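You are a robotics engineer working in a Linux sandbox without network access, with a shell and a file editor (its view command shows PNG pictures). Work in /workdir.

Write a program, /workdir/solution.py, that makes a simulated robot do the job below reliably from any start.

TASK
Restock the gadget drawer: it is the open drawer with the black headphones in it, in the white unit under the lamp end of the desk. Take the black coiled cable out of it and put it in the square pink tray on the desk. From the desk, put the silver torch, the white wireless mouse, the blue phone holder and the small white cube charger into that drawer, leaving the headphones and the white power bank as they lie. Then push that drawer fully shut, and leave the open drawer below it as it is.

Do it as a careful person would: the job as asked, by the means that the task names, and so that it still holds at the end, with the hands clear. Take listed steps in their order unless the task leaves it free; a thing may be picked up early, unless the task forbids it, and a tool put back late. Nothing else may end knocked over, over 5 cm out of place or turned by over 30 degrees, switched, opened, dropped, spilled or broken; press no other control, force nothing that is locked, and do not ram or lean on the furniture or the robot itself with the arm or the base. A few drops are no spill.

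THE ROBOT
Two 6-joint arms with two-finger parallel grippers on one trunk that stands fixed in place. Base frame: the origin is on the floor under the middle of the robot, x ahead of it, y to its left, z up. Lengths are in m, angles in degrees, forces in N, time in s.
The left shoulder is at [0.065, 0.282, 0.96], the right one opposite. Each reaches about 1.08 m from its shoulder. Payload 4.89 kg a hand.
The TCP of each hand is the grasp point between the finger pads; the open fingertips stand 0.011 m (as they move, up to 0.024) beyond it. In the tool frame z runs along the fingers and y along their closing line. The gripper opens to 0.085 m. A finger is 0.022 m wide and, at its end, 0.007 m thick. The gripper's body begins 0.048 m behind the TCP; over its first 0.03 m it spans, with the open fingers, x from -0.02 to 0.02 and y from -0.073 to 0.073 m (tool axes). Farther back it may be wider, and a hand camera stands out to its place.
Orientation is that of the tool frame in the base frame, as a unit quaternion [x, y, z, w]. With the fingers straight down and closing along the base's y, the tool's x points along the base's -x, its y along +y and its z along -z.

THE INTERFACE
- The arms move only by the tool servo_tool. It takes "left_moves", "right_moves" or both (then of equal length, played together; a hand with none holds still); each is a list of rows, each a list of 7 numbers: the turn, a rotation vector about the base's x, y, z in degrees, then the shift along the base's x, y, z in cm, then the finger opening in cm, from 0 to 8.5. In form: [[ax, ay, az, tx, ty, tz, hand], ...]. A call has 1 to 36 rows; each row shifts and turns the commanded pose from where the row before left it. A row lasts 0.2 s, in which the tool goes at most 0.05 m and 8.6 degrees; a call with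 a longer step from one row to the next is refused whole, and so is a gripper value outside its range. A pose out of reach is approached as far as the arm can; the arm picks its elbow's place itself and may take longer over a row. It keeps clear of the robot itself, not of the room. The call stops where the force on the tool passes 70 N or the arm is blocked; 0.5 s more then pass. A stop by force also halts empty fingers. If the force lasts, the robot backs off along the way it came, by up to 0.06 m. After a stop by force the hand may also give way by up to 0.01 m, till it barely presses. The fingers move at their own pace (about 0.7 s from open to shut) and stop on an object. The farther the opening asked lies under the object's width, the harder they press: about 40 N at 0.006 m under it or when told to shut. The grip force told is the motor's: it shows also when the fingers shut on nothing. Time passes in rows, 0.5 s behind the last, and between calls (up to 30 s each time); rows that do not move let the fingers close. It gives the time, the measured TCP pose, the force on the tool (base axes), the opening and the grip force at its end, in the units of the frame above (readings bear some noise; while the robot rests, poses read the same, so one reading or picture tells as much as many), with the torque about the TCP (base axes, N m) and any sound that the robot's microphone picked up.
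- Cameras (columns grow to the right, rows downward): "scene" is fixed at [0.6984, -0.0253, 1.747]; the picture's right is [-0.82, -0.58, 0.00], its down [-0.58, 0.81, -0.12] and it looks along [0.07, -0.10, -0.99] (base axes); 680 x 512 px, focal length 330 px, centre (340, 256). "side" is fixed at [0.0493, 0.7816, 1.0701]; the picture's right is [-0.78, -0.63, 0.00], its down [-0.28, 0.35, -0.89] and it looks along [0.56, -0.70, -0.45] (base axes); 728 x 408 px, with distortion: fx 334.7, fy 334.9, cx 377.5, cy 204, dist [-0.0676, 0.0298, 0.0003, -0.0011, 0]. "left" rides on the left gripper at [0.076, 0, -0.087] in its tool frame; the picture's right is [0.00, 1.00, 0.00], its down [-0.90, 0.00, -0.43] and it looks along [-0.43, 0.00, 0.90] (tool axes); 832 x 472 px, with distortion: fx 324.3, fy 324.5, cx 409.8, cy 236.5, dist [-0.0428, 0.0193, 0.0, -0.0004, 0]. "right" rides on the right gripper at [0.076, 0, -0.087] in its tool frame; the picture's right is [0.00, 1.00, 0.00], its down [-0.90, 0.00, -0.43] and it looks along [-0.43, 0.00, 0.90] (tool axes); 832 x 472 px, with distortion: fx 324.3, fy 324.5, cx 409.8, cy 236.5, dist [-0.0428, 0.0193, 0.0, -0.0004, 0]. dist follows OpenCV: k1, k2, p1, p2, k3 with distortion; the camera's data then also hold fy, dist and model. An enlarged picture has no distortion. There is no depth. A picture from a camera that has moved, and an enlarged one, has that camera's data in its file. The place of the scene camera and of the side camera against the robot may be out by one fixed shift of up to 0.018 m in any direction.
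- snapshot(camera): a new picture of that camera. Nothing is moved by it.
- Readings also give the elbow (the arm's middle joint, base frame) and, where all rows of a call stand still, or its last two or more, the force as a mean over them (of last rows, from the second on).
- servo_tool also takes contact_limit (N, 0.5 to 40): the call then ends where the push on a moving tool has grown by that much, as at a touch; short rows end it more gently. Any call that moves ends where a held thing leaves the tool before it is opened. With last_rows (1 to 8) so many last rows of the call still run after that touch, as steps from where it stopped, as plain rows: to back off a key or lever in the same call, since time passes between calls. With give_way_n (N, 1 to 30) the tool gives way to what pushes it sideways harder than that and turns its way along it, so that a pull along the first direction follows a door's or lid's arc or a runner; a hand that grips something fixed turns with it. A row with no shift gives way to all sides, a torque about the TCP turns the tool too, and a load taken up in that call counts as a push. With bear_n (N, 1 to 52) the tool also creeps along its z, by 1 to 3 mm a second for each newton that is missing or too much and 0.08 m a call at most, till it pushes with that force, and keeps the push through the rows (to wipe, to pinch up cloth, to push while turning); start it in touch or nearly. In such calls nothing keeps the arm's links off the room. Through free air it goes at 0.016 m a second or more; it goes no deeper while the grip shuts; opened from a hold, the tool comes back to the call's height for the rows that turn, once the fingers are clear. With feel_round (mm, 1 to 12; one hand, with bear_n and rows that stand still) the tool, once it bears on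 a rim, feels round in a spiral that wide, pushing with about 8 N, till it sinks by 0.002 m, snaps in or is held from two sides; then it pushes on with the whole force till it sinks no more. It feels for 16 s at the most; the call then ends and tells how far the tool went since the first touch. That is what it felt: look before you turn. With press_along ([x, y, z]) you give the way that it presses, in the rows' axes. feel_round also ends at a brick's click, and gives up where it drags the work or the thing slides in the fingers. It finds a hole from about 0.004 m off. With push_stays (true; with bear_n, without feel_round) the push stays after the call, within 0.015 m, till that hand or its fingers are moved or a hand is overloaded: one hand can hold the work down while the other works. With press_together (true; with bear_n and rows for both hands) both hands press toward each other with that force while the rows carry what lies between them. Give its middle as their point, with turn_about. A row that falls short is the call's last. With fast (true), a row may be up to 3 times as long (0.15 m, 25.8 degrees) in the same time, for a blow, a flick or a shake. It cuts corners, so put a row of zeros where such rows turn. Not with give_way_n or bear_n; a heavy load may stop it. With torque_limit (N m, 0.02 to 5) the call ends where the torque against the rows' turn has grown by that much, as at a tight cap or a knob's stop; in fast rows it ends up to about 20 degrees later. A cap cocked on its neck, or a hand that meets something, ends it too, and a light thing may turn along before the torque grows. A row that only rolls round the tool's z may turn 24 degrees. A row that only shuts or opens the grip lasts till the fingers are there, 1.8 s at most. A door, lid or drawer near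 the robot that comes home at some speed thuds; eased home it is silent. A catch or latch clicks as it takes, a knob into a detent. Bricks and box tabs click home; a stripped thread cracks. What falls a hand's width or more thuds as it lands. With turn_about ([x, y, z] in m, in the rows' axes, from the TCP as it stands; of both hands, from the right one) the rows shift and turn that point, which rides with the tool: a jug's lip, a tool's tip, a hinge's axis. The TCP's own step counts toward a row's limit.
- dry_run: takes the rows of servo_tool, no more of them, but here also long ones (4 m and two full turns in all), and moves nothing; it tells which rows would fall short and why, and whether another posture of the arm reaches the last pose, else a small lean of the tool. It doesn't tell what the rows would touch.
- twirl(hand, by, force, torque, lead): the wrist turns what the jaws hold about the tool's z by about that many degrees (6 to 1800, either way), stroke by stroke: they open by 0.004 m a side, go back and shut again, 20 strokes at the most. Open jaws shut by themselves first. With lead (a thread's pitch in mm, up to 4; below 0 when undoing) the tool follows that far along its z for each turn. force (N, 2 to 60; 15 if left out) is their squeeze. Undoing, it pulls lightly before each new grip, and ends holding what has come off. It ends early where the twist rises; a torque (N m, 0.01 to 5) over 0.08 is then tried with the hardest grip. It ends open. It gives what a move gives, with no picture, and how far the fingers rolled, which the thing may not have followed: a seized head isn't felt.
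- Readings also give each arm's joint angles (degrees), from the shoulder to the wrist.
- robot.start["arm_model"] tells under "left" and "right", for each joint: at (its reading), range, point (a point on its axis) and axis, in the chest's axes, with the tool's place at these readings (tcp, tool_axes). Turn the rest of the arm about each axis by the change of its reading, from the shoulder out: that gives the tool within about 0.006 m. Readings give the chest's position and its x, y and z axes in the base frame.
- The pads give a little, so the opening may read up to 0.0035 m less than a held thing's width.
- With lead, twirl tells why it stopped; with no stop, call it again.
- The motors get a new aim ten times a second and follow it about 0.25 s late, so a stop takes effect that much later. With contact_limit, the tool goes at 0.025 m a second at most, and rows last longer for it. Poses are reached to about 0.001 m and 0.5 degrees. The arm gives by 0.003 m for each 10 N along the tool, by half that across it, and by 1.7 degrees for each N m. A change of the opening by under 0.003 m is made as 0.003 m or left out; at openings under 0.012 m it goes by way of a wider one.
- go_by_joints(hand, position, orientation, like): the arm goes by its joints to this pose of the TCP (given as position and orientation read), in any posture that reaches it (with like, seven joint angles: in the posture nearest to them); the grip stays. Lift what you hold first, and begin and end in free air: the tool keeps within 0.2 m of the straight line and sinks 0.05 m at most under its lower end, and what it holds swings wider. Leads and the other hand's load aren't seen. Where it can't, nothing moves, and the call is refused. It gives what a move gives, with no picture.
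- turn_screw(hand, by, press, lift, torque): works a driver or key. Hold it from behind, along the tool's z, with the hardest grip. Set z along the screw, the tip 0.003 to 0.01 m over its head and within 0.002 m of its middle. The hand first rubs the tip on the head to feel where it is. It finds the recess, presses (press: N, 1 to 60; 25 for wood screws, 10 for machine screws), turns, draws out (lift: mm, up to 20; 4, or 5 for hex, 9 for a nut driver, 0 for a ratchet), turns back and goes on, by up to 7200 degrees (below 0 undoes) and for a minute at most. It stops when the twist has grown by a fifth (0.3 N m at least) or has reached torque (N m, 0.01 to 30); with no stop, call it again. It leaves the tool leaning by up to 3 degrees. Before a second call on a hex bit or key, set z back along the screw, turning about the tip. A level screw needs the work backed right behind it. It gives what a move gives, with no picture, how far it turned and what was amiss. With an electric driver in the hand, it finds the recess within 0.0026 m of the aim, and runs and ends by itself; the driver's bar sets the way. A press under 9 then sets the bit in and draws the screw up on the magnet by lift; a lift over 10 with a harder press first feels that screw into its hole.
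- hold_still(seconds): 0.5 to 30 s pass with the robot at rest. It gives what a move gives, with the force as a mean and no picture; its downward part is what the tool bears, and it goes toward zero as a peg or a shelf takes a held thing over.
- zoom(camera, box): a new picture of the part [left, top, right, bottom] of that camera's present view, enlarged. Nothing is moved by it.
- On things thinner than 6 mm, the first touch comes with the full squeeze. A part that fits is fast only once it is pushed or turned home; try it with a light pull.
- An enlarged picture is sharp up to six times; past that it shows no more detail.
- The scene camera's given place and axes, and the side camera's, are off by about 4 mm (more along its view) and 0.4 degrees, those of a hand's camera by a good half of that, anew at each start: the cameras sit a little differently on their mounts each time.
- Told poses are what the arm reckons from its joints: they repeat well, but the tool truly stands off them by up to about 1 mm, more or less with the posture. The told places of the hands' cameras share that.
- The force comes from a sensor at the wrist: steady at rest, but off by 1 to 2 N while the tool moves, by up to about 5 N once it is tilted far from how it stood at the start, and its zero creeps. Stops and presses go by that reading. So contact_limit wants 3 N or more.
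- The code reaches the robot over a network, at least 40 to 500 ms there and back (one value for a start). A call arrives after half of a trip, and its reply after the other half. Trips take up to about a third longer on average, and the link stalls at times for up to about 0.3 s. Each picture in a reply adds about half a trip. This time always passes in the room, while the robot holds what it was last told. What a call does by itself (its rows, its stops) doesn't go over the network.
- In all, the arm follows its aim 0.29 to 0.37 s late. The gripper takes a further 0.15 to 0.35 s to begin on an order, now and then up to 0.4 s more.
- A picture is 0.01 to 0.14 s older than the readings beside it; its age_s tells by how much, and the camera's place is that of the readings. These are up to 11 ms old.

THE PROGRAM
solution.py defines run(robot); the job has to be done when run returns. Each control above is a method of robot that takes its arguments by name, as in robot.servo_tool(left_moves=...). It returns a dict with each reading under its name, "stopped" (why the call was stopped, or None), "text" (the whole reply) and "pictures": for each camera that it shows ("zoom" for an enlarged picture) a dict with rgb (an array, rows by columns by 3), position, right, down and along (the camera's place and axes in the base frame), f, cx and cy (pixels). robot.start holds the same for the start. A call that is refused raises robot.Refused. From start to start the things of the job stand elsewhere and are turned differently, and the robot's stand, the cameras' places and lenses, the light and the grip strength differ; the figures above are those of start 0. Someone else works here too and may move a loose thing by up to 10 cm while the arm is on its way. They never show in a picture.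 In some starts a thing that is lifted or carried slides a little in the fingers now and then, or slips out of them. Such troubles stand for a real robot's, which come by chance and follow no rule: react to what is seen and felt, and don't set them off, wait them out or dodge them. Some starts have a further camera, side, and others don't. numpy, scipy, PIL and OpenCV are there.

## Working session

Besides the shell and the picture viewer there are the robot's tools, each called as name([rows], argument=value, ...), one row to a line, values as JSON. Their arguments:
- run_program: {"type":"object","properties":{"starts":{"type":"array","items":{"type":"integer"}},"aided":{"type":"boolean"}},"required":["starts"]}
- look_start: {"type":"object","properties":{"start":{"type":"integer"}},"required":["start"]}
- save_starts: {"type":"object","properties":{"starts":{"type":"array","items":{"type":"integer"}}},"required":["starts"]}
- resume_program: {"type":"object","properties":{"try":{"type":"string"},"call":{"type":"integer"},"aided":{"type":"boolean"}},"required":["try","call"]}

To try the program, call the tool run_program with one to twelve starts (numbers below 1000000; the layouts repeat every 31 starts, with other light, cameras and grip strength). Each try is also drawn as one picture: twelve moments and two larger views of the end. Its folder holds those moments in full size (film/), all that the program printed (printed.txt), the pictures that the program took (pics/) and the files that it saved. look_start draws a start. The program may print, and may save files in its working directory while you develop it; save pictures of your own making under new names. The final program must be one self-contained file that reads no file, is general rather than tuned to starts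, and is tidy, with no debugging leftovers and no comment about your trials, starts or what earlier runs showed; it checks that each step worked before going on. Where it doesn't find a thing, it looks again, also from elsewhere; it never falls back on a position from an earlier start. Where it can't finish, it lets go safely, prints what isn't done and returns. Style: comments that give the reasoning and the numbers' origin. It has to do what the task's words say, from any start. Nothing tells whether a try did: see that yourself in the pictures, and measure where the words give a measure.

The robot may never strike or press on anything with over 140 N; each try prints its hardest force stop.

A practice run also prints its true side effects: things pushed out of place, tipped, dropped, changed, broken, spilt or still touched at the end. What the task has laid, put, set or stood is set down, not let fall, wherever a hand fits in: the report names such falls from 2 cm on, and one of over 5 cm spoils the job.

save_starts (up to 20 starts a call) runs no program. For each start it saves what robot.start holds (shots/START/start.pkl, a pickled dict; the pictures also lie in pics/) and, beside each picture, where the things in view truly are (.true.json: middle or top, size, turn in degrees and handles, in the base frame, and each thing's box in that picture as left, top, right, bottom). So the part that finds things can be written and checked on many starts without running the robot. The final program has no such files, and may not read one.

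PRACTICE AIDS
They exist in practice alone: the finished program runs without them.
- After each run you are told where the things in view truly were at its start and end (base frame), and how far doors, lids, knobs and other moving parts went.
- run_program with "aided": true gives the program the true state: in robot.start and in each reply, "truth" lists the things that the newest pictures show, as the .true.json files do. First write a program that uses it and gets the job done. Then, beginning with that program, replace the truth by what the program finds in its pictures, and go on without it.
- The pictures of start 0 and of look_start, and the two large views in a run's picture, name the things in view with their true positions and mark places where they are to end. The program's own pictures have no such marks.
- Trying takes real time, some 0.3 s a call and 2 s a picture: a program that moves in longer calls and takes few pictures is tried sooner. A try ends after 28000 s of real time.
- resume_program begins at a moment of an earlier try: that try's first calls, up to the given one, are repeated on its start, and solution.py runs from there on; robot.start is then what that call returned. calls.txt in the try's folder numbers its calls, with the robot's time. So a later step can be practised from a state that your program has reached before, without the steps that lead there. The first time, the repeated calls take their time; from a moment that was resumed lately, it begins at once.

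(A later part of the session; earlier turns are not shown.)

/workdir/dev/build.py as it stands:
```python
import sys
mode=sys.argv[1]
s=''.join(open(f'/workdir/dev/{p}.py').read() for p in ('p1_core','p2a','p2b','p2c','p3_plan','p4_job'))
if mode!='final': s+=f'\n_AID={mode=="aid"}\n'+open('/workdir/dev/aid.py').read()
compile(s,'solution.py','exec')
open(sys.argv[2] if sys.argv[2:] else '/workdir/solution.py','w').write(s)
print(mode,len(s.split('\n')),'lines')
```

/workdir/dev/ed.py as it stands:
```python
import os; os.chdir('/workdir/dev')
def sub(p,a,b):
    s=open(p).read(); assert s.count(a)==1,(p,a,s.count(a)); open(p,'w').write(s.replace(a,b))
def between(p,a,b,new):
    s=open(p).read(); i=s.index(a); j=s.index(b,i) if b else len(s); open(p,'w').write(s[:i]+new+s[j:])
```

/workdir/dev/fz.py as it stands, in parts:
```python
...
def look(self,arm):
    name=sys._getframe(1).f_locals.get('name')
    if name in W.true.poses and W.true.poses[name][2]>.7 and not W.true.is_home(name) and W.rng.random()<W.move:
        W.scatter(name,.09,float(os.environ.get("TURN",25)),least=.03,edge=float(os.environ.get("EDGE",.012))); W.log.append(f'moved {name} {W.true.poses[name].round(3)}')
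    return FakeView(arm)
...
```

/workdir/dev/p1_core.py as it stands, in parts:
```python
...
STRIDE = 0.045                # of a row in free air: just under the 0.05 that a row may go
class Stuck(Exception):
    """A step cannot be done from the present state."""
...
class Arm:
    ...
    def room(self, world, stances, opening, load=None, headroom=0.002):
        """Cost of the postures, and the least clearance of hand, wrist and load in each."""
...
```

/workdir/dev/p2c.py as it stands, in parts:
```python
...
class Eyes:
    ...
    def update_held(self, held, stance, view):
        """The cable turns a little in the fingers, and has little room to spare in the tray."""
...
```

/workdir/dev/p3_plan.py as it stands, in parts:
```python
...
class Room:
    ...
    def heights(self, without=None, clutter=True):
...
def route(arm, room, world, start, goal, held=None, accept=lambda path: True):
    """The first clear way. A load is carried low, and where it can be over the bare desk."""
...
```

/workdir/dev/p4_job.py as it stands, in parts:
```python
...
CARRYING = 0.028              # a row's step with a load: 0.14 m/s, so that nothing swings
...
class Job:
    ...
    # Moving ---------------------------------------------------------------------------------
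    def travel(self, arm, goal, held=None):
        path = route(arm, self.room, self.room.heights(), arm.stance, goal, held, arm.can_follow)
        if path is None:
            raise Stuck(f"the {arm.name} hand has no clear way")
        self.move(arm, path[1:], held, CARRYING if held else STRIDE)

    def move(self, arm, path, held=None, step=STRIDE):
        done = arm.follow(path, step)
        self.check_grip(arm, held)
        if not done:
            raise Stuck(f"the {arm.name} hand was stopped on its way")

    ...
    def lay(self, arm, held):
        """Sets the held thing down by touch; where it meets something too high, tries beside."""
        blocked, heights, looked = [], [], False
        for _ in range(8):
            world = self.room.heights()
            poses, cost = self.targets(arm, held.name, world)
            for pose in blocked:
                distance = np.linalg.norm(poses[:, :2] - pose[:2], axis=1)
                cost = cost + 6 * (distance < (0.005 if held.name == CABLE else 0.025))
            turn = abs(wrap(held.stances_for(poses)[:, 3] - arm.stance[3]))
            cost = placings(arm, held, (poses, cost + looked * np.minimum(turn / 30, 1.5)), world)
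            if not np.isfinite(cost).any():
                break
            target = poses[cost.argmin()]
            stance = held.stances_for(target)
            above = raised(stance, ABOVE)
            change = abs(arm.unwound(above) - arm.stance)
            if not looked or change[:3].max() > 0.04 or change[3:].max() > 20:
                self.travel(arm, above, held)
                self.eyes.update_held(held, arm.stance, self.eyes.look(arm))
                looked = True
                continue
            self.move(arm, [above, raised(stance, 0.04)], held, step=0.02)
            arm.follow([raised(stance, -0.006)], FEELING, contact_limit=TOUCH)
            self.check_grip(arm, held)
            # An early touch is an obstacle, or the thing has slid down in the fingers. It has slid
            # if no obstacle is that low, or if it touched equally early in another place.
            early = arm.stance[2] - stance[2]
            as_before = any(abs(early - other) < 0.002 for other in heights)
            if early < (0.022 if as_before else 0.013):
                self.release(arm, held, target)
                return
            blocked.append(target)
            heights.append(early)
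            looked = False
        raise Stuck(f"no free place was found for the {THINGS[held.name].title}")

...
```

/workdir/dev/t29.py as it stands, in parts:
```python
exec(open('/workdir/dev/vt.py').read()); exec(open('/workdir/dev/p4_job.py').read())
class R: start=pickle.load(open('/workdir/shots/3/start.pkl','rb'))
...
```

```bash
cd /workdir/dev && cat > u.py <<'EOF'
from ed import *
sub('p4_job.py','''    def travel(self, arm, goal, held=None):
        path = route(arm, self.room, self.room.heights(), arm.stance, goal, held, arm.can_follow)
        if path is None:
            raise Stuck(f"the {arm.name} hand has no clear way")
        self.move(arm, path[1:], held, CARRYING if held else STRIDE)
''','''    def travel(self, arm, goal):
        path = route(arm, self.room, self.room.heights(), arm.stance, goal, accept=arm.can_follow)
        if path is None:
            raise Stuck(f"the {arm.name} hand has no clear way")
        self.move(arm, path[1:])
''')
sub('p4_job.py','''        for _ in range(8):
            world = self.room.heights()
''','''        for _ in range(10):
            world = self.room.heights()
''')
sub('p4_job.py','''                self.travel(arm, above, held)
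                self.eyes.update_held(held, arm.stance, self.eyes.look(arm))
                looked = True
                continue
''','''                path = route(arm, self.room, world, arm.stance, above, held, arm.can_follow)
                if path is None:
                    blocked.append(target)
                else:
                    self.move(arm, path[1:], held, CARRYING)
                    self.eyes.update_held(held, arm.stance, self.eyes.look(arm))
                    looked = True
                continue
''')
sub('p4_job.py','''            blocked.append(target)
            heights.append(early)
            looked = False
''','''            self.move(arm, [above], held, step=0.02)
            blocked.append(target)
            heights.append(early)
            looked = False
''')
EOF
python3 u.py; cd /workdir; grep -n "travel(" dev/p4_job.py dev/fz.py dev/aid.py; export OMP_NUM_THREADS=1; python3 dev/build.py log; awk 'length>100' dev/p[1-4]*[^d].py | head; sed -n 1,200p dev/fz.py
```

```text
dev/p4_job.py:28:    def travel(self, arm, goal):
dev/p4_job.py:54:            self.travel(arm, goal)
dev/p4_job.py:67:                self.travel(arm, arm.within_reach(stance))
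dev/p4_job.py:186:            self.travel(arm, backed(grasp.stance, HOVER))
dev/p4_job.py:359:        self.travel(arm, at(min(0.15, shut - 0.17), 0.53, -15))
log 2239 lines
"""stand-in robot: kinematics only, truth-based eyes; finds logic / planner traps"""
import sys,time,traceback,builtins; sys.path.insert(0,'/workdir/dev')
exec(open('/workdir/dev/t_plan.py').read().split("def play")[0])
V=False
class FakeView:
    def __init__(s,arm):
        st=arm.stance; A=tool_axes(st); s.position=st[:3]+A@Camera.MOUNT; s.axes=Camera.AXES@A.T
    def sees(s,p):
        r=(p[:3]-s.position)@s.axes.T
        if r[2]<.02 or abs(r[0]/r[2])>1.25 or abs(r[1]/r[2])>.72: return False
        if p[2]<.7 and s.position[2]>DESK_Z:       # hidden by the desk
            x=p[:2]+(s.position[:2]-p[:2])*(DESK_Z-p[2])/(s.position[2]-p[2])
            if to_local(W.true.desk,x)[0]>0: return False
        return True
    def hide(s,*a): pass
    def is_burnt_at(s,p): return False
class World:
    class Refused(Exception): pass
    def __init__(s,seed,slip,move):
        global W; W=s
        s.seed=seed; s.rng=np.random.default_rng(seed); lay=seed%31
        job=make(lay); s.true=job.room; s.start=dict(job.link.robot.start); s.state={k:v for k,v in s.start.items() if k not in('pictures',)}
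        s.arms={a.name:a for a in job.arms}; s.joblink=job.link
        s.cmd={n:(Rotation.from_quat(s.start[n+'_orientation']),np.array(s.start[n+'_position'])) for n in s.arms}
        s.width={n:.085 for n in s.arms}; s.held={n:None for n in s.arms}; s.slip,s.move=slip,move; s.log=[]; s.n=0; s.shut=False; s.pushing=False
        if seed>=31:
            for n in GADGETS+(CABLE,): s.scatter(n,.07 if n!=CABLE else .03,180)
    def free(s,name,p,edge=.004):
        w=s.true.heights(name); o=along_outline(THINGS[name].outline,.006); pts=to_world(p,np.vstack([o,o*.5]))
        if p[2]<.7:
            x,y=to_local(s.true.drawer,pts).T
            if x.min()<0 or abs(y).max()>.15: return False
        elif to_local(s.true.desk,p)[0]<.015: return False
        return w.clearance(at_height(pts,p[2]+.002)).min()>=edge
    def scatter(s,name,r,turn,p0=None,edge=.012,least=0.):
        p0=s.true.poses[name] if p0 is None else p0
        for k in range(400):
            a=s.rng.uniform(0,360); p=p0+np.r_[turned([s.rng.uniform(least,r+k*.0003),0],a),0,s.rng.uniform(-1,1)*(turn+k/2)]
            p[2]=s.true.floor_at(p)
            if s.free(name,p,edge): s.true.poses[name]=p; return True
        return False
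    def stance(s,n):
        R,p=s.cmd[n]; return np.r_[p,Rotation.from_matrix(R.as_matrix()@FINGERS_DOWN).as_euler('ZYX',degrees=True)*[1,-1,1]]
    def reachable(s,n,st):
        a=s.arms[n]; inward=np.r_[a.shoulder-st[:3],0,0,0]; inward/=np.linalg.norm(inward)
        return np.isfinite(a.posture(np.array([st,st+.004*inward,st-.01*inward,raised(st,.01),raised(st,-.01)]))[0]).any()
    def dry_run(s,**a):
        return dict(text='ok')
    def snapshot(s,camera): return {}
    def servo_tool(s,contact_limit=None,bear_n=None,**a):
        (k,rows),=a.items(); n=k.split('_')[0]; s.n+=1; stopped=None; text=''
        if len(rows)>36: raise s.Refused('rows')
        for r in rows:
            if np.linalg.norm(r[:3])>8.6 or np.linalg.norm(r[3:6])>5 or not 0<=r[6]<=8.5: raise s.Refused(f'row {r}')
        st=s.stance(n); tip=st[:3]+tool_axes(st)[:,2]*tip_reach(s.width[n]); perched=None
        for name in GADGETS:
            p=s.true.poses.get(name); pe=THINGS[name].perch
            if p is not None and not s.held[n] and abs(s.width[n]-pe.width)<.001:
                z=p[2]+pe.point[2]; d=tool_axes(st)[:,2]; xy=tip[:2]+d[:2]*(z-tip[2])/d[2]
                if np.linalg.norm(xy-to_world(p,pe.point[:2]))<.012 and abs(tip[2]-z)<.1: perched=name; zp=z
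        if bear_n and perched:
            shift=np.sum(rows,0)[3:5]/100
            if np.linalg.norm(shift)>.005:
                p=s.true.poses[perched]+np.r_[shift*s.rng.uniform(.85,1),0,0]; ok=s.free(perched,p,.0005); s.true.poses[perched]=p
                s.log.append(f'drag {perched} {shift.round(3)}' + ('' if ok else ' INTO SOMETHING'))
        world=s.true.heights(perched or (CABLE if not s.held[n] else None)); bumped=False; low=cv2.erode(world.height,np.ones((3,3)))
        for r in rows:
            old=s.cmd[n]; s.cmd[n]=(Rotation.from_rotvec(r[:3],degrees=True)*old[0],old[1]+np.array(r[3:6])/100); st=s.stance(n)
            if not s.pushing and not s.reachable(n,st): s.cmd[n]=old; text='out of reach'; s.log.append(f'REACH {n} {st.round(3)}'); break
            ask=r[6]/100; h=s.held[n]
            if h:
                p=h.pose_at(st); over=to_local(s.true.desk,p)[0]>0 and p[2]>.7; p_=p.copy(); p_[2]=DESK_Z if over else DRAWER_Z
                o=along_outline(THINGS[h.name].outline,.006); top=max(s.true.floor_at(p_),world.height[world.cells(to_world(p,o*.97))].max())
                if p[2]<top-.0005 and r[5]<0:
                    s.cmd[n]=(s.cmd[n][0],s.cmd[n][1]+[0,0,min(top-p[2],-r[5]/100)]); stopped='touch'
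                    if contact_limit is None: s.log.append(f'HARD TOUCH {h.name}')
                    break
                if ask>h.width+.001:
                    s.held[n]=None; p[2]=top; s.true.poses[h.name]=p
                    if top>s.true.floor_at(p_)+.003: s.log.append(f'LAID ON SOMETHING {h.name}')
                    s.width[n]=ask
                elif contact_limit is None and s.rng.random()<s.slip/30:
                    s.held[n]=None; s.width[n]=ask; x,y=to_local(s.true.drawer,p)
                    if over or (x>0 and abs(y)<.15): s.scatter(h.name,.03,60,p_,.002); s.log.append(f'slip {h.name} {s.true.poses.get(h.name,p).round(3)}')
                    else: s.log.append(f'slip FLOOR {h.name}')
                    stopped='left the tool'; break
                continue
            if ask<s.width[n]-.002 and len(rows)==1:
                for name in (CABLE,)+GADGETS:
                    p=s.true.poses.get(name)
                    if p is None or st[2]-p[2]>.045: continue
                    for hold in THINGS[name].holds:
                        if np.linalg.norm(to_world(p,hold.point[:2])-st[:2])<.016 and abs(wrap(st[3]-p[3]-hold.turn,180))<12 and ask<hold.width<s.width[n] and not s.held[n]:
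                            s.held[n]=Grasp(name,s.true.poses.pop(name),st,hold.width,0,0); s.width[n]=hold.width
                if s.held[n]: continue
            s.width[n]=ask
            if perched and contact_limit and (st[:3]+tool_axes(st)[:,2]*tip_reach(ask))[2]<zp-.001: s.cmd[n]=old; stopped='touch'; break
            if s.pushing:
                shut=to_local(s.true.drawer,s.true.desk)[0]+OVERHANG
                if contact_limit and to_local(s.true.drawer,st)[0]>shut-.025: s.shut=True; stopped='touch'; break
            elif not bumped and not any('slip' in l for l in s.log[-1:]):
                pts=st[:3]+hand_balls(ask)[:,:3]@tool_axes(st).T
                hit=low[world.cells(pts)]>pts[:,2]+.001
                if hit.any():
                    if contact_limit: s.cmd[n]=old; stopped='touch'; break
                    s.log.append(f'BUMP {n} {st.round(3)} open {ask:.3f} at {pts[hit][0].round(3)} top {low[world.cells(pts)][hit][0]:.3f} balls {np.flatnonzero(hit)}'); bumped=True
        for m in s.arms:
            if m==n:
                R,p=s.cmd[m]; R=Rotation.from_rotvec(s.rng.normal(0,.15,3),degrees=True)*R; p=p+s.rng.normal(0,.0003,3)
                s.state[m+'_position']=p.tolist(); s.state[m+'_orientation']=R.as_quat().tolist(); s.cmd[m]=(R,p)
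            s.state[m+'_gripper_width']=s.width[m]; s.state[m+'_gripper_force']=30. if s.held[m] else 0.
        return dict(s.state,stopped=stopped,text=text)
def noisy(p): return p+np.r_[W.rng.normal(0,.0008,2),0,W.rng.normal(0,.5)]
def look(self,arm):
    name=sys._getframe(1).f_locals.get('name')
    if name in W.true.poses and W.true.poses[name][2]>.7 and not W.true.is_home(name) and W.rng.random()<W.move:
        W.scatter(name,.09,float(os.environ.get("TURN",25)),least=.03,edge=float(os.environ.get("EDGE",.012))); W.log.append(f'moved {name} {W.true.poses[name].round(3)}')
    return FakeView(arm)
def seen(name,views,near,r):
    p=W.true.poses.get(name)
    return p is not None and any(v.sees(p) for v in views) and np.linalg.norm(p[:3]-near[:3])<r
def fit_near(name,views,pose): return (noisy(W.true.poses[name]),.8) if seen(name,views,pose,.015) else (pose,.1)
def ff(self,views): self.room.drawer,self.room.desk=noisy(W.true.drawer)*[1,1,1,.3],W.true.desk+np.r_[W.rng.normal(0,.002,2),0,0]; self.room.desk[3]=self.room.drawer[3]; return True
def survey(self,views,names,z):
    frame,xr,yr=self.room.surface(z)
    leads=[]
    for n in names:
        p=W.true.poses.get(n)
        if p is not None and abs(p[2]-frame[2])<.01 and any(v.sees(p) for v in views):
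            x,y=to_local(frame,p)
            if xr[0]<x<xr[1] and yr[0]<y<yr[1]:
                if n in BYSTANDERS or W.rng.random()<.8: self.note(n,noisy(p),.8)
                else: leads.append((n,noisy(p)))
    return leads
Eyes.look=look; Eyes.find_furniture=ff; Eyes.survey=survey; Eyes.drawer_gap=lambda s,v:0. if W.shut else .05
Eyes.find_near=lambda s,name,v,pose:(noisy(W.true.poses[name]),.8) if seen(name,[v],pose,.13) else (None,0.)
Eyes.fit_near=lambda s,*a:fit_near(*a)
Eyes.fit_at=lambda s,name,v,pose:(*fit_near(name,[v],pose),float(v.sees(pose)))
Eyes.update_held=lambda s,h,st,v:s.refresh(v)
Eyes.mark_clutter=lambda s,v:setattr(s.room,'clutter',W.true.clutter)
Eyes.survey_drawer=lambda s,views,names:s.survey(views,[n for n in IN_DRAWER if n in names],DRAWER_Z)
_sd=Job.shut_drawer
def sd(self): W.pushing=True; _sd(self)
Job.shut_drawer=sd
def print(*a):
    t=' '.join(map(str,a))
    if t not in W.log[-3:]: W.log.append(t)
    if 'neither' in t or 'no free' in t or 'no clear' in t:
        f=f'/tmp/fz/{W.seed}_{[k for k in N if THINGS[k].title in t and k] or ""}.pkl'.replace("'",'').replace('[','').replace(']','')
        if not os.path.exists(f): pickle.dump(dict(lay=W.seed%31,poses=W.true.poses,text=t),open(f,'wb'))
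import os; os.makedirs('/tmp/fz',exist_ok=True)
def plain(l): return l[:4] in ('slip','move','The ') or 'slipped' in l or 'not close' in l
if __name__=='__main__':
    a,b,slip,move=int(sys.argv[1]),int(sys.argv[2]),float(sys.argv[3]),float(sys.argv[4]); good=0
    for seed in range(a,b):
        w=World(seed,slip,move); p0={k:v.copy() for k,v in w.true.poses.items()}; t=time.process_time()
        try: run(w)
        except Exception: w.log.append('CRASH '+traceback.format_exc())
        ok=w.shut and all(w.true.is_home(n) for n in (CABLE,)+GADGETS); good+=ok
        odd=[l for l in w.log if not plain(l)]
        if not ok or odd or b-a==1 or w.log[-1][:3]!='The':
            builtins.print(seed,'OK' if ok else 'FAIL',w.n,'calls %.0fs'%(time.process_time()-t)); [builtins.print('     ',l[:1500 if 'CRASH' in l else 190]) for k,l in enumerate(w.log) if b-a==1 or not plain(l) or not all(map(plain,w.log[k+1:k+3])) and l[:4] in('slip','move')]
            builtins.print('      left:',{n:(w.true.poses[n]-np.r_[w.true.desk[:2],0,0]).round(3).tolist() for n in (CABLE,)+GADGETS if n in w.true.poses and not w.true.is_home(n)},'desk',w.true.desk[:2],flush=True)
    builtins.print('good',good,'of',b-a,'cpu',round(time.process_time()))
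```

run_program(starts=[1041,1081,1139,1108,140,141,142,143,144,145,146,147], aided=true)

```text
start 1041: the program ran to its end; ended at 476 s after 245 calls; force stops 0; side effects: none; picture: runs/041_start1041/film.png
truly, at the start (base frame, m): coiled cable middle [0.47, 0.28, 0.294], turned -40.0 degrees; pink tray top [0.875, -0.12, 0.737], turned -90.0 degrees; torch middle [0.946, -0.382, 0.756], turned 67.0 degrees; inside of the left unit middle drawer top [0.625, 0.2, 0.287], turned -90.0 degrees; white wireless mouse middle [0.789, -0.393, 0.751], turned 147.0 degrees; blue phone holder middle [0.779, 0.004, 0.745], turned 57.0 degrees; small white charger middle [0.93, 0.047, 0.747], turned 136.0 degrees; left unit middle drawer middle [0.608, 0.2, 0.331], slid to 0.41 (shut 0.0, open 0.42); wireless mouse scroll wheel middle [0.767, -0.378, 0.756], turned to 0.0 degrees (shut 0.0, open 360.0); sticky notes middle [0.84, 0.28, 0.739], turned -82.0 degrees
truly, at the end (base frame, m): coiled cable middle [0.877, -0.122, 0.745], turned 146.0 degrees; pink tray top [0.875, -0.12, 0.737], turned -90.0 degrees; torch middle [0.883, 0.267, 0.309], turned 0.0 degrees; white wireless mouse middle [0.991, 0.192, 0.304], turned 89.0 degrees; blue phone holder middle [0.878, 0.207, 0.298], turned -90.0 degrees; small white charger middle [0.998, 0.093, 0.3], turned -90.0 degrees; left unit middle drawer middle [1.018, 0.2, 0.331], slid to -0.0 (shut 0.0, open 0.42)
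truly, parts that move: left unit middle drawer slides from 0 (shut) to 420 (open) mm: 410 at the start, -0 to 410 on the way, -0 at the end; wireless mouse scroll wheel turns from 0 (shut) to 360 (open) degrees: 0 at the start, 0 to 0 on the way, -0 at the end; tester key slides from 0 (shut) to 2 (open) mm: -0 at the start, -0 to -0 on the way, -0 at the end; battery charger switch slides from 0 (shut) to 12 (open) mm: 0 at the start, 0 to 0 on the way, 0 at the end; left unit second drawer slides from 0 (shut) to 420 (open) mm: 401.3 at the start, 401.3 to 401.3 on the way, 401.3 at the end; lavalier microphone box lid turns from 0 (shut) to 170 (open) degrees: -0 at the start, -0 to -0 on the way, -0 at the end; waste bin bail turns from 0 (shut) to 120 (open) degrees: -0 at the start, -0 to -0 on the way, -0 at the end; left unit top drawer slides from 0 (shut) to 420 (open) mm: 0 at the start, 0 to 0 on the way, 0 at the end
Trouble: the silver torch slipped out of the fingers
The drawer is restocked and shut.

start 1081: the program ran to its end; ended at 328 s after 171 calls; force stops 0; side effects: none; picture: runs/041_start1081/film.png
truly, at the start (base frame, m): coiled cable middle [0.518, 0.321, 0.294], turned -96.0 degrees; pink tray top [0.875, -0.07, 0.737], turned -90.0 degrees; torch middle [0.81, -0.386, 0.756], turned -18.0 degrees; inside of the left unit middle drawer top [0.625, 0.25, 0.287], turned -90.0 degrees; white wireless mouse middle [0.848, -0.221, 0.751], turned -51.0 degrees; blue phone holder middle [0.992, 0.067, 0.745], turned -69.0 degrees; small white charger middle [0.813, 0.08, 0.747], turned -72.0 degrees; left unit middle drawer middle [0.608, 0.25, 0.331], slid to 0.41 (shut 0.0, open 0.42); sticky notes middle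 [0.84, 0.33, 0.739], turned -82.0 degrees; lid middle [0.99, 0.36, 0.944], turned -90.0 degrees; wireless mouse scroll wheel middle [0.865, -0.242, 0.756], turned to 0.0 degrees (shut 0.0, open 360.0); pink tray middle [0.875, -0.07, 0.749], turned -90.0 degrees; water bottle middle [0.99, 0.36, 0.84], turned -90.0 degrees; marker pen middle [0.87, 0.19, 0.743], turned -20.0 degrees
truly, at the end (base frame, m): coiled cable middle [0.879, -0.065, 0.745], turned 154.0 degrees; pink tray top [0.875, -0.07, 0.737], turned -90.0 degrees; torch middle [0.9, 0.314, 0.309], turned -1.0 degrees; white wireless mouse middle [0.994, 0.231, 0.304], turned -90.0 degrees; blue phone holder middle [0.885, 0.26, 0.298], turned 3.0 degrees; small white charger middle [1.008, 0.134, 0.3], turned -90.0 degrees; left unit middle drawer middle [1.018, 0.25, 0.331], slid to 0.0 (shut 0.0, open 0.42)
truly, parts that move: left unit middle drawer slides from 0 (shut) to 420 (open) mm: 410 at the start, -0 to 410 on the way, 0 at the end; wireless mouse scroll wheel turns from 0 (shut) to 360 (open) degrees: 0 at the start, 0 to 0 on the way, 0 at the end; tester key slides from 0 (shut) to 2 (open) mm: -0 at the start, -0 to -0 on the way, -0 at the end; battery charger switch slides from 0 (shut) to 12 (open) mm: 0 at the start, 0 to 0 on the way, 0 at the end; left unit second drawer slides from 0 (shut) to 420 (open) mm: 401.3 at the start, 401.3 to 401.3 on the way, 401.3 at the end; waste bin bail turns from 0 (shut) to 120 (open) degrees: -0 at the start, -0 to -0 on the way, -0 at the end; left unit top drawer slides from 0 (shut) to 420 (open) mm: 0 at the start, 0 to 0 on the way, 0 at the end; left unit fourth drawer slides from 0 (shut) to 420 (open) mm: 0 at the start, 0 to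 0 on the way, 0 at the end
The drawer is restocked and shut.

start 1139: the program ran to its end; ended at 379 s after 170 calls; force stops 0; side effects: none; picture: runs/041_start1139/film.png
truly, at the start (base frame, m): coiled cable middle [0.417, 0.358, 0.294], turned 62.0 degrees; pink tray top [0.825, -0.02, 0.737], turned -90.0 degrees; torch middle [0.811, -0.404, 0.756], turned -5.0 degrees; inside of the left unit middle drawer top [0.575, 0.3, 0.287], turned -90.0 degrees; white wireless mouse middle [0.765, -0.15, 0.751], turned -90.0 degrees; blue phone holder middle [0.791, 0.148, 0.745], turned 16.0 degrees; small white charger middle [0.908, 0.131, 0.747], turned -158.0 degrees; left unit middle drawer middle [0.558, 0.3, 0.331], slid to 0.41 (shut 0.0, open 0.42); lid middle [0.94, 0.41, 0.944], turned -90.0 degrees; sticky notes middle [0.79, 0.38, 0.739], turned -82.0 degrees; wireless mouse scroll wheel middle [0.765, -0.177, 0.756], turned to 0.0 degrees (shut 0.0, open 360.0); water bottle middle [0.94, 0.41, 0.84], turned -90.0 degrees; marker pen middle [0.82, 0.24, 0.743], turned -20.0 degrees; pink tray middle [0.825, -0.02, 0.749], turned -90.0 degrees; mug middle [1.0, 0.3, 0.781], turned 50.0 degrees
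truly, at the end (base frame, m): coiled cable middle [0.815, -0.024, 0.745], turned -27.0 degrees; pink tray top [0.825, -0.02, 0.737], turned -90.0 degrees; torch middle [0.833, 0.355, 0.309], turned -180.0 degrees; white wireless mouse middle [0.942, 0.3, 0.304], turned 0.0 degrees; blue phone holder middle [0.832, 0.299, 0.298], turned -91.0 degrees; small white charger middle [0.945, 0.227, 0.3], turned -180.0 degrees; left unit middle drawer middle [0.968, 0.3, 0.331], slid to 0.0 (shut 0.0, open 0.42)
truly, parts that move: left unit middle drawer slides from 0 (shut) to 420 (open) mm: 410 at the start, -0 to 410.1 on the way, 0 at the end; wireless mouse scroll wheel turns from 0 (shut) to 360 (open) degrees: 0 at the start, 0 to 0 on the way, 0 at the end; tester key slides from 0 (shut) to 2 (open) mm: -0 at the start, -0 to -0 on the way, -0 at the end; battery charger switch slides from 0 (shut) to 12 (open) mm: 0 at the start, 0 to 0 on the way, 0 at the end; left unit top drawer slides from 0 (shut) to 420 (open) mm: 0 at the start, 0 to 0 on the way, 0 at the end; left unit second drawer slides from 0 (shut) to 420 (open) mm: 401.3 at the start, 401.3 to 401.3 on the way, 401.3 at the end; waste bin bail turns from 0 (shut) to 120 (open) degrees: -0 at the start, -0 to -0 on the way, -0 at the end; left unit fourth drawer slides from 0 (shut) to 420 (open) mm: 0 at the start, 0 to 0 on the way, 0 at the end
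The drawer is restocked and shut.

start 1108: the program ran to its end; ended at 383 s after 180 calls; force stops 0; side effects: none; picture: runs/041_start1108/film.png
truly, at the start (base frame, m): coiled cable middle [0.417, 0.358, 0.294], turned 62.0 degrees; pink tray top [0.825, -0.02, 0.737], turned -90.0 degrees; torch middle [0.811, -0.404, 0.756], turned -5.0 degrees; inside of the left unit middle drawer top [0.575, 0.3, 0.287], turned -90.0 degrees; white wireless mouse middle [0.765, -0.15, 0.751], turned -90.0 degrees; blue phone holder middle [0.791, 0.148, 0.745], turned 16.0 degrees; small white charger middle [0.908, 0.131, 0.747], turned -158.0 degrees; left unit middle drawer middle [0.558, 0.3, 0.331], slid to 0.41 (shut 0.0, open 0.42); wireless mouse scroll wheel middle [0.765, -0.177, 0.756], turned to 0.0 degrees (shut 0.0, open 360.0); lid middle [0.94, 0.41, 0.944], turned -90.0 degrees; sticky notes middle [0.79, 0.38, 0.739], turned -82.0 degrees; pink tray middle [0.825, -0.02, 0.749], turned -90.0 degrees; water bottle middle [0.94, 0.41, 0.84], turned -90.0 degrees; marker pen middle [0.82, 0.24, 0.743], turned -20.0 degrees; mug middle [1.0, 0.3, 0.781], turned 50.0 degrees
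truly, at the end (base frame, m): coiled cable middle [0.816, -0.022, 0.745], turned -25.0 degrees; pink tray top [0.825, -0.02, 0.737], turned -90.0 degrees; torch middle [0.845, 0.361, 0.309], turned 180.0 degrees; white wireless mouse middle [0.955, 0.3, 0.304], turned 0.0 degrees; blue phone holder middle [0.841, 0.3, 0.298], turned 89.0 degrees; small white charger middle [0.946, 0.228, 0.3], turned 180.0 degrees; left unit middle drawer middle [0.968, 0.3, 0.331], slid to 0.0 (shut 0.0, open 0.42)
truly, parts that move: left unit middle drawer slides from 0 (shut) to 420 (open) mm: 410 at the start, -0 to 410 on the way, 0 at the end; wireless mouse scroll wheel turns from 0 (shut) to 360 (open) degrees: 0 at the start, 0 to 0 on the way, 0 at the end; tester key slides from 0 (shut) to 2 (open) mm: -0 at the start, -0 to -0 on the way, -0 at the end; battery charger switch slides from 0 (shut) to 12 (open) mm: 0 at the start, 0 to 0 on the way, 0 at the end; left unit top drawer slides from 0 (shut) to 420 (open) mm: 0 at the start, 0 to 0 on the way, 0 at the end; left unit second drawer slides from 0 (shut) to 420 (open) mm: 401.3 at the start, 401.3 to 401.3 on the way, 401.3 at the end; waste bin bail turns from 0 (shut) to 120 (open) degrees: -0 at the start, -0 to -0 on the way, -0 at the end; left unit fourth drawer slides from 0 (shut) to 420 (open) mm: 0 at the start, 0 to 0 on the way, 0 at the end
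Trouble: the silver torch slipped out of the fingers
The drawer is restocked and shut.

start 140: the program ran to its end; ended at 335 s after 162 calls; force stops 0; side effects: none; picture: runs/041_start140/film.png
truly, at the start (base frame, m): coiled cable middle [0.5, 0.339, 0.294], turned -38.0 degrees; pink tray top [0.875, -0.02, 0.737], turned -90.0 degrees; torch middle [0.941, -0.227, 0.756], turned -49.0 degrees; inside of the left unit middle drawer top [0.625, 0.3, 0.287], turned -90.0 degrees; white wireless mouse middle [0.791, -0.185, 0.751], turned -43.0 degrees; blue phone holder middle [0.761, 0.086, 0.745], turned 86.0 degrees; small white charger middle [0.837, 0.124, 0.747], turned -23.0 degrees; left unit middle drawer middle [0.608, 0.3, 0.331], slid to 0.41 (shut 0.0, open 0.42); sticky notes middle [0.84, 0.38, 0.739], turned -82.0 degrees; lid middle [0.99, 0.41, 0.944], turned -90.0 degrees; wireless mouse scroll wheel middle [0.811, -0.204, 0.756], turned to 0.0 degrees (shut 0.0, open 360.0); water bottle middle [0.99, 0.41, 0.84], turned -90.0 degrees; marker pen middle [0.87, 0.24, 0.743], turned -20.0 degrees
truly, at the end (base frame, m): coiled cable middle [0.881, -0.025, 0.745], turned 158.0 degrees; pink tray top [0.875, -0.02, 0.737], turned -90.0 degrees; torch middle [0.921, 0.367, 0.309], turned -1.0 degrees; white wireless mouse middle [0.996, 0.281, 0.304], turned -89.0 degrees; blue phone holder middle [0.888, 0.306, 0.298], turned -179.0 degrees; small white charger middle [1.068, 0.294, 0.3], turned 89.0 degrees; left unit middle drawer middle [1.018, 0.3, 0.331], slid to -0.0 (shut 0.0, open 0.42)
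truly, parts that move: left unit middle drawer slides from 0 (shut) to 420 (open) mm: 410 at the start, -0 to 410 on the way, -0 at the end; wireless mouse scroll wheel turns from 0 (shut) to 360 (open) degrees: 0 at the start, 0 to 0 on the way, 0 at the end; tester key slides from 0 (shut) to 2 (open) mm: -0 at the start, -0 to -0 on the way, -0 at the end; battery charger switch slides from 0 (shut) to 12 (open) mm: 0 at the start, 0 to 0 on the way, 0 at the end; left unit second drawer slides from 0 (shut) to 420 (open) mm: 401.3 at the start, 401.3 to 401.3 on the way, 401.3 at the end; waste bin bail turns from 0 (shut) to 120 (open) degrees: -0 at the start, -0 to -0 on the way, -0 at the end; left unit top drawer slides from 0 (shut) to 420 (open) mm: 0 at the start, 0 to 0 on the way, 0 at the end; left unit fourth drawer slides from 0 (shut) to 420 (open) mm: 0 at the start, 0 to 0 on the way, 0 at the end
The drawer is restocked and shut.

start 141: the program ran to its end; ended at 346 s after 163 calls; force stops 0; side effects: none; picture: runs/041_start141/film.png
truly, at the start (base frame, m): coiled cable middle [0.419, 0.317, 0.294], turned -153.0 degrees; pink tray top [0.875, -0.07, 0.737], turned -90.0 degrees; torch middle [0.879, -0.472, 0.756], turned -30.0 degrees; inside of the left unit middle drawer top [0.625, 0.25, 0.287], turned -90.0 degrees; white wireless mouse middle [0.778, -0.235, 0.751], turned 75.0 degrees; blue phone holder middle [0.786, 0.085, 0.745], turned -10.0 degrees; small white charger middle [0.948, 0.116, 0.747], turned -97.0 degrees; left unit middle drawer middle [0.608, 0.25, 0.331], slid to 0.41 (shut 0.0, open 0.42); sticky notes middle [0.84, 0.33, 0.739], turned -82.0 degrees; marker pen middle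 [0.87, 0.19, 0.743], turned -20.0 degrees; lid middle [0.99, 0.36, 0.944], turned -90.0 degrees; wireless mouse scroll wheel middle [0.785, -0.209, 0.756], turned to 0.0 degrees (shut 0.0, open 360.0); water bottle middle [0.99, 0.36, 0.84], turned -90.0 degrees; mug middle [1.05, 0.25, 0.781], turned 50.0 degrees
truly, at the end (base frame, m): coiled cable middle [0.868, -0.069, 0.745], turned -38.0 degrees; pink tray top [0.875, -0.07, 0.737], turned -90.0 degrees; torch middle [0.906, 0.314, 0.309], turned -1.0 degrees; white wireless mouse middle [1.031, 0.246, 0.304], turned 177.0 degrees; blue phone holder middle [0.888, 0.254, 0.298], turned -90.0 degrees; small white charger middle [0.998, 0.179, 0.3], turned 180.0 degrees; left unit middle drawer middle [1.018, 0.25, 0.331], slid to 0.0 (shut 0.0, open 0.42)
truly, parts that move: left unit middle drawer slides from 0 (shut) to 420 (open) mm: 410 at the start, -0 to 410 on the way, 0 at the end; wireless mouse scroll wheel turns from 0 (shut) to 360 (open) degrees: 0 at the start, 0 to 0 on the way, -0 at the end; tester key slides from 0 (shut) to 2 (open) mm: -0 at the start, -0 to -0 on the way, -0 at the end; battery charger switch slides from 0 (shut) to 12 (open) mm: 0 at the start, 0 to 0 on the way, 0 at the end; left unit second drawer slides from 0 (shut) to 420 (open) mm: 401.3 at the start, 401.3 to 401.3 on the way, 401.3 at the end; waste bin bail turns from 0 (shut) to 120 (open) degrees: -0 at the start, -0 to -0 on the way, -0 at the end; left unit top drawer slides from 0 (shut) to 420 (open) mm: 0 at the start, 0 to 0 on the way, 0 at the end; left unit fourth drawer slides from 0 (shut) to 420 (open) mm: 0 at the start, 0 to 0 on the way, 0 at the end
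The drawer is restocked and shut.

start 142: the program ran to its end; ended at 432 s after 190 calls; force stops 0; side effects: none; picture: runs/041_start142/film.png
truly, at the start (base frame, m): coiled cable middle [0.47, 0.28, 0.294], turned -40.0 degrees; pink tray top [0.875, -0.12, 0.737], turned -90.0 degrees; torch middle [0.946, -0.382, 0.756], turned 67.0 degrees; inside of the left unit middle drawer top [0.625, 0.2, 0.287], turned -90.0 degrees; white wireless mouse middle [0.789, -0.393, 0.751], turned 147.0 degrees; blue phone holder middle [0.779, 0.004, 0.745], turned 57.0 degrees; small white charger middle [0.93, 0.047, 0.747], turned 136.0 degrees; left unit middle drawer middle [0.608, 0.2, 0.331], slid to 0.41 (shut 0.0, open 0.42); sticky notes middle [0.84, 0.28, 0.739], turned -82.0 degrees; wireless mouse scroll wheel middle [0.767, -0.378, 0.756], turned to 0.0 degrees (shut 0.0, open 360.0); lid middle [0.99, 0.31, 0.944], turned -90.0 degrees; marker pen middle [0.87, 0.14, 0.743], turned -20.0 degrees; pink tray middle [0.875, -0.12, 0.749], turned -90.0 degrees; water bottle middle [0.99, 0.31, 0.84], turned -90.0 degrees
truly, at the end (base frame, m): coiled cable middle [0.876, -0.12, 0.745], turned 151.0 degrees; pink tray top [0.875, -0.12, 0.737], turned -90.0 degrees; torch middle [0.89, 0.268, 0.309], turned -1.0 degrees; white wireless mouse middle [0.995, 0.201, 0.304], turned 180.0 degrees; blue phone holder middle [0.881, 0.206, 0.298], turned -2.0 degrees; small white charger middle [0.997, 0.129, 0.3], turned -180.0 degrees; left unit middle drawer middle [1.018, 0.2, 0.331], slid to 0.0 (shut 0.0, open 0.42)
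truly, parts that move: left unit middle drawer slides from 0 (shut) to 420 (open) mm: 410 at the start, -0 to 410 on the way, 0 at the end; wireless mouse scroll wheel turns from 0 (shut) to 360 (open) degrees: 0 at the start, 0 to 0 on the way, -0 at the end; tester key slides from 0 (shut) to 2 (open) mm: -0 at the start, -0 to -0 on the way, -0 at the end; battery charger switch slides from 0 (shut) to 12 (open) mm: 0 at the start, 0 to 0 on the way, 0 at the end; left unit second drawer slides from 0 (shut) to 420 (open) mm: 401.3 at the start, 401.3 to 401.3 on the way, 401.3 at the end; waste bin bail turns from 0 (shut) to 120 (open) degrees: -0 at the start, -0 to -0 on the way, -0 at the end; left unit top drawer slides from 0 (shut) to 420 (open) mm: 0 at the start, 0 to 0 on the way, 0 at the end; left unit fourth drawer slides from 0 (shut) to 420 (open) mm: 0 at the start, 0 to 0 on the way, 0 at the end
The drawer is restocked and shut.

start 143: the program ran to its end; ended at 345 s after 170 calls; force stops 0; side effects: none; picture: runs/041_start143/film.png
truly, at the start (base frame, m): coiled cable middle [0.441, 0.325, 0.294], turned 25.0 degrees; pink tray top [0.875, -0.02, 0.737], turned -90.0 degrees; torch middle [0.84, -0.445, 0.756], turned 169.0 degrees; inside of the left unit middle drawer top [0.625, 0.3, 0.287], turned -90.0 degrees; white wireless mouse middle [0.815, -0.15, 0.751], turned -90.0 degrees; blue phone holder middle [0.859, 0.111, 0.745], turned 90.0 degrees; small white charger middle [0.934, 0.093, 0.747], turned -157.0 degrees; left unit middle drawer middle [0.608, 0.3, 0.331], slid to 0.41 (shut 0.0, open 0.42); lid middle [0.99, 0.41, 0.944], turned -90.0 degrees; sticky notes middle [0.84, 0.38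, 0.739], turned -82.0 degrees; water bottle middle [0.99, 0.41, 0.84], turned -90.0 degrees; marker pen middle [0.87, 0.24, 0.743], turned -20.0 degrees; wireless mouse scroll wheel middle [0.815, -0.177, 0.756], turned to 0.0 degrees (shut 0.0, open 360.0); pink tray middle [0.875, -0.02, 0.749], turned -90.0 degrees
truly, at the end (base frame, m): coiled cable middle [0.88, -0.012, 0.745], turned 153.0 degrees; pink tray top [0.875, -0.02, 0.737], turned -90.0 degrees; torch middle [0.888, 0.364, 0.307], turned 3.0 degrees; white wireless mouse middle [0.999, 0.302, 0.304], turned -2.0 degrees; blue phone holder middle [0.882, 0.307, 0.298], turned -1.0 degrees; small white charger middle [0.999, 0.229, 0.3], turned -180.0 degrees; left unit middle drawer middle [1.018, 0.3, 0.331], slid to -0.0 (shut 0.0, open 0.42)
truly, parts that move: left unit middle drawer slides from 0 (shut) to 420 (open) mm: 410 at the start, -0 to 410 on the way, -0 at the end; wireless mouse scroll wheel turns from 0 (shut) to 360 (open) degrees: 0 at the start, 0 to 0 on the way, -0 at the end; tester key slides from 0 (shut) to 2 (open) mm: -0 at the start, -0 to -0 on the way, -0 at the end; battery charger switch slides from 0 (shut) to 12 (open) mm: 0 at the start, 0 to 0 on the way, 0 at the end; left unit second drawer slides from 0 (shut) to 420 (open) mm: 401.3 at the start, 401.3 to 401.3 on the way, 401.3 at the end; waste bin bail turns from 0 (shut) to 120 (open) degrees: -0 at the start, -0 to -0 on the way, -0 at the end; left unit top drawer slides from 0 (shut) to 420 (open) mm: 0 at the start, 0 to 0 on the way, 0 at the end; left unit fourth drawer slides from 0 (shut) to 420 (open) mm: 0 at the start, 0 to 0 on the way, 0 at the end
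The drawer is restocked and shut.

start 144: the program ran to its end; ended at 358 s after 163 calls; force stops 0; side effects: none; picture: runs/041_start144/film.png
truly, at the start (base frame, m): coiled cable middle [0.482, 0.295, 0.294], turned 125.0 degrees; pink tray top [0.825, -0.07, 0.737], turned -90.0 degrees; torch middle [0.865, -0.53, 0.756], turned -33.0 degrees; inside of the left unit middle drawer top [0.575, 0.25, 0.287], turned -90.0 degrees; white wireless mouse middle [0.738, -0.221, 0.751], turned -82.0 degrees; blue phone holder middle [0.726, 0.097, 0.745], turned 167.0 degrees; small white charger middle [0.823, 0.095, 0.747], turned -29.0 degrees; left unit middle drawer middle [0.558, 0.25, 0.331], slid to 0.41 (shut 0.0, open 0.42); lid middle [0.94, 0.36, 0.944], turned -90.0 degrees; wireless mouse scroll wheel middle [0.742, -0.248, 0.756], turned to 0.0 degrees (shut 0.0, open 360.0); sticky notes middle [0.79, 0.33, 0.739], turned -82.0 degrees; pink tray middle [0.825, -0.07, 0.749], turned -90.0 degrees; marker pen middle [0.82, 0.19, 0.743], turned -20.0 degrees; water bottle middle [0.94, 0.36, 0.84], turned -90.0 degrees
truly, at the end (base frame, m): coiled cable middle [0.827, -0.068, 0.745], turned -145.0 degrees; pink tray top [0.825, -0.07, 0.737], turned -90.0 degrees; torch middle [0.84, 0.31, 0.309], turned -1.0 degrees; white wireless mouse middle [0.958, 0.245, 0.304], turned 0.0 degrees; blue phone holder middle [0.837, 0.249, 0.298], turned 88.0 degrees; small white charger middle [0.961, 0.137, 0.3], turned -89.0 degrees; left unit middle drawer middle [0.968, 0.25, 0.331], slid to -0.0 (shut 0.0, open 0.42)
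truly, parts that move: left unit middle drawer slides from 0 (shut) to 420 (open) mm: 410 at the start, -0 to 410 on the way, -0 at the end; wireless mouse scroll wheel turns from 0 (shut) to 360 (open) degrees: 0 at the start, 0 to 0 on the way, 0 at the end; tester key slides from 0 (shut) to 2 (open) mm: -0 at the start, -0 to -0 on the way, -0 at the end; battery charger switch slides from 0 (shut) to 12 (open) mm: 0 at the start, 0 to 0 on the way, 0 at the end; left unit second drawer slides from 0 (shut) to 420 (open) mm: 401.3 at the start, 401.3 to 401.3 on the way, 401.3 at the end; lavalier microphone box lid turns from 0 (shut) to 170 (open) degrees: -0 at the start, -0 to -0 on the way, -0 at the end; left unit top drawer slides from 0 (shut) to 420 (open) mm: 0 at the start, 0 to 0 on the way, 0 at the end; left unit fourth drawer slides from 0 (shut) to 420 (open) mm: 0 at the start, 0 to 0 on the way, 0 at the end
The drawer is restocked and shut.

start 145: the program ran to its end; ended at 479 s after 201 calls; force stops 0; side effects: none; picture: runs/041_start145/film.png
truly, at the start (base frame, m): coiled cable middle [0.485, 0.263, 0.294], turned -68.0 degrees; pink tray top [0.875, -0.12, 0.737], turned -90.0 degrees; torch middle [0.902, -0.537, 0.756], turned 22.0 degrees; inside of the left unit middle drawer top [0.625, 0.2, 0.287], turned -90.0 degrees; white wireless mouse middle [0.89, -0.343, 0.751], turned -119.0 degrees; blue phone holder middle [0.765, -0.005, 0.745], turned -45.0 degrees; small white charger middle [0.999, -0.011, 0.747], turned -155.0 degrees; left unit middle drawer middle [0.608, 0.2, 0.331], slid to 0.41 (shut 0.0, open 0.42); wireless mouse scroll wheel middle [0.877, -0.367, 0.756], turned to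 0.0 degrees (shut 0.0, open 360.0); pink tray middle [0.875, -0.12, 0.749], turned -90.0 degrees; sticky notes middle [0.84, 0.28, 0.739], turned -82.0 degrees; marker pen middle [0.87, 0.14, 0.743], turned -20.0 degrees; lid middle [0.99, 0.31, 0.944], turned -90.0 degrees; water bottle middle [0.99, 0.31, 0.84], turned -90.0 degrees
truly, at the end (base frame, m): coiled cable middle [0.878, -0.126, 0.745], turned 151.0 degrees; pink tray top [0.875, -0.12, 0.737], turned -90.0 degrees; torch middle [0.884, 0.265, 0.309], turned -1.0 degrees; white wireless mouse middle [0.999, 0.197, 0.304], turned 0.0 degrees; blue phone holder middle [0.88, 0.204, 0.298], turned -90.0 degrees; small white charger middle [0.987, 0.125, 0.3], turned 180.0 degrees; left unit middle drawer middle [1.018, 0.2, 0.331], slid to 0.0 (shut 0.0, open 0.42)
truly, parts that move: left unit middle drawer slides from 0 (shut) to 420 (open) mm: 410 at the start, -0 to 410 on the way, 0 at the end; wireless mouse scroll wheel turns from 0 (shut) to 360 (open) degrees: 0 at the start, 0 to 0 on the way, 0 at the end; tester key slides from 0 (shut) to 2 (open) mm: -0 at the start, -0 to -0 on the way, -0 at the end; battery charger switch slides from 0 (shut) to 12 (open) mm: 0 at the start, 0 to 0 on the way, 0 at the end; left unit second drawer slides from 0 (shut) to 420 (open) mm: 401.3 at the start, 401.3 to 401.3 on the way, 401.3 at the end; waste bin bail turns from 0 (shut) to 120 (open) degrees: -0 at the start, -0 to -0 on the way, -0 at the end; left unit top drawer slides from 0 (shut) to 420 (open) mm: 0 at the start, 0 to 0 on the way, 0 at the end; left unit fourth drawer slides from 0 (shut) to 420 (open) mm: 0 at the start, 0 to 0 on the way, 0 at the end
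The drawer is restocked and shut.

start 146: the program ran to its end; ended at 475 s after 195 calls; force stops 0; side effects: none; picture: runs/041_start146/film.png
truly, at the start (base frame, m): coiled cable middle [0.479, 0.346, 0.294], turned -160.0 degrees; pink tray top [0.875, -0.07, 0.737], turned -90.0 degrees; torch middle [0.83, -0.413, 0.756], turned -111.0 degrees; inside of the left unit middle drawer top [0.625, 0.25, 0.287], turned -90.0 degrees; white wireless mouse middle [0.787, -0.236, 0.751], turned 109.0 degrees; blue phone holder middle [0.782, 0.051, 0.745], turned -41.0 degrees; small white charger middle [0.986, -0.1, 0.747], turned -106.0 degrees; left unit middle drawer middle [0.608, 0.25, 0.331], slid to 0.41 (shut 0.0, open 0.42); sticky notes middle [0.84, 0.33, 0.739], turned -82.0 degrees; marker pen middle [0.87, 0.19, 0.743], turned -20.0 degrees; lid middle [0.99, 0.36, 0.944], turned -90.0 degrees; wireless mouse scroll wheel middle [0.778, -0.211, 0.756], turned to 0.0 degrees (shut 0.0, open 360.0); water bottle middle [0.99, 0.36, 0.84], turned -90.0 degrees
truly, at the end (base frame, m): coiled cable middle [0.866, -0.069, 0.745], turned -32.0 degrees; torch middle [0.889, 0.317, 0.309], turned 0.0 degrees; white wireless mouse middle [1.0, 0.243, 0.304], turned 90.0 degrees; blue phone holder middle [0.887, 0.257, 0.298], turned 90.0 degrees; left unit middle drawer middle [1.018, 0.25, 0.331], slid to 0.0 (shut 0.0, open 0.42)
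truly, parts that move: left unit middle drawer slides from 0 (shut) to 420 (open) mm: 410 at the start, -0 to 410 on the way, 0 at the end; wireless mouse scroll wheel turns from 0 (shut) to 360 (open) degrees: 0 at the start, 0 to 0 on the way, -0 at the end; tester key slides from 0 (shut) to 2 (open) mm: -0 at the start, -0 to -0 on the way, -0 at the end; battery charger switch slides from 0 (shut) to 12 (open) mm: 0 at the start, 0 to 0 on the way, 0 at the end; watch band box lid turns from 0 (shut) to 170 (open) degrees: -0 at the start, -0 to -0 on the way, -0 at the end; left unit second drawer slides from 0 (shut) to 420 (open) mm: 401.3 at the start, 401.3 to 401.3 on the way, 401.3 at the end; lavalier microphone box lid turns from 0 (shut) to 170 (open) degrees: -0 at the start, -0 to -0 on the way, -0 at the end; waste bin bail turns from 0 (shut) to 120 (open) degrees: -0 at the start, -0 to -0 on the way, -0 at the end
The drawer is restocked and shut.

start 147: the program ran to its end; ended at 339 s after 164 calls; force stops 0; side effects: none; picture: runs/041_start147/film.png
truly, at the start (base frame, m): coiled cable middle [0.417, 0.358, 0.294], turned 62.0 degrees; pink tray top [0.825, -0.02, 0.737], turned -90.0 degrees; torch middle [0.811, -0.404, 0.756], turned -5.0 degrees; inside of the left unit middle drawer top [0.575, 0.3, 0.287], turned -90.0 degrees; white wireless mouse middle [0.765, -0.15, 0.751], turned -90.0 degrees; blue phone holder middle [0.791, 0.148, 0.745], turned 16.0 degrees; small white charger middle [0.908, 0.131, 0.747], turned -158.0 degrees; left unit middle drawer middle [0.558, 0.3, 0.331], slid to 0.41 (shut 0.0, open 0.42); lid middle [0.94, 0.41, 0.944], turned -90.0 degrees; sticky notes middle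 [0.79, 0.38, 0.739], turned -82.0 degrees; wireless mouse scroll wheel middle [0.765, -0.177, 0.756], turned to 0.0 degrees (shut 0.0, open 360.0); water bottle middle [0.94, 0.41, 0.84], turned -90.0 degrees; marker pen middle [0.82, 0.24, 0.743], turned -20.0 degrees; pink tray middle [0.825, -0.02, 0.749], turned -90.0 degrees; mug middle [1.0, 0.3, 0.781], turned 50.0 degrees
truly, at the end (base frame, m): coiled cable middle [0.816, -0.019, 0.745], turned -27.0 degrees; pink tray top [0.825, -0.02, 0.737], turned -90.0 degrees; torch middle [0.836, 0.365, 0.309], turned 180.0 degrees; white wireless mouse middle [0.949, 0.299, 0.304], turned 0.0 degrees; blue phone holder middle [0.834, 0.303, 0.298], turned -90.0 degrees; small white charger middle [0.95, 0.227, 0.3], turned 180.0 degrees; left unit middle drawer middle [0.968, 0.3, 0.331], slid to 0.0 (shut 0.0, open 0.42)
truly, parts that move: left unit middle drawer slides from 0 (shut) to 420 (open) mm: 410 at the start, -0 to 410 on the way, 0 at the end; wireless mouse scroll wheel turns from 0 (shut) to 360 (open) degrees: 0 at the start, 0 to 0 on the way, -0 at the end; tester key slides from 0 (shut) to 2 (open) mm: -0 at the start, -0 to -0 on the way, -0 at the end; battery charger switch slides from 0 (shut) to 12 (open) mm: 0 at the start, 0 to 0 on the way, 0 at the end; watch band box lid turns from 0 (shut) to 170 (open) degrees: -0 at the start, -0 to -0 on the way, -0 at the end; left unit second drawer slides from 0 (shut) to 420 (open) mm: 401.3 at the start, 401.3 to 401.3 on the way, 401.3 at the end; lavalier microphone box lid turns from 0 (shut) to 170 (open) degrees: -0 at the start, -0 to -0 on the way, -0 at the end; left unit top drawer slides from 0 (shut) to 420 (open) mm: 0 at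 the start, 0 to 0 on the way, 0 at the end
The drawer is restocked and shut.
```

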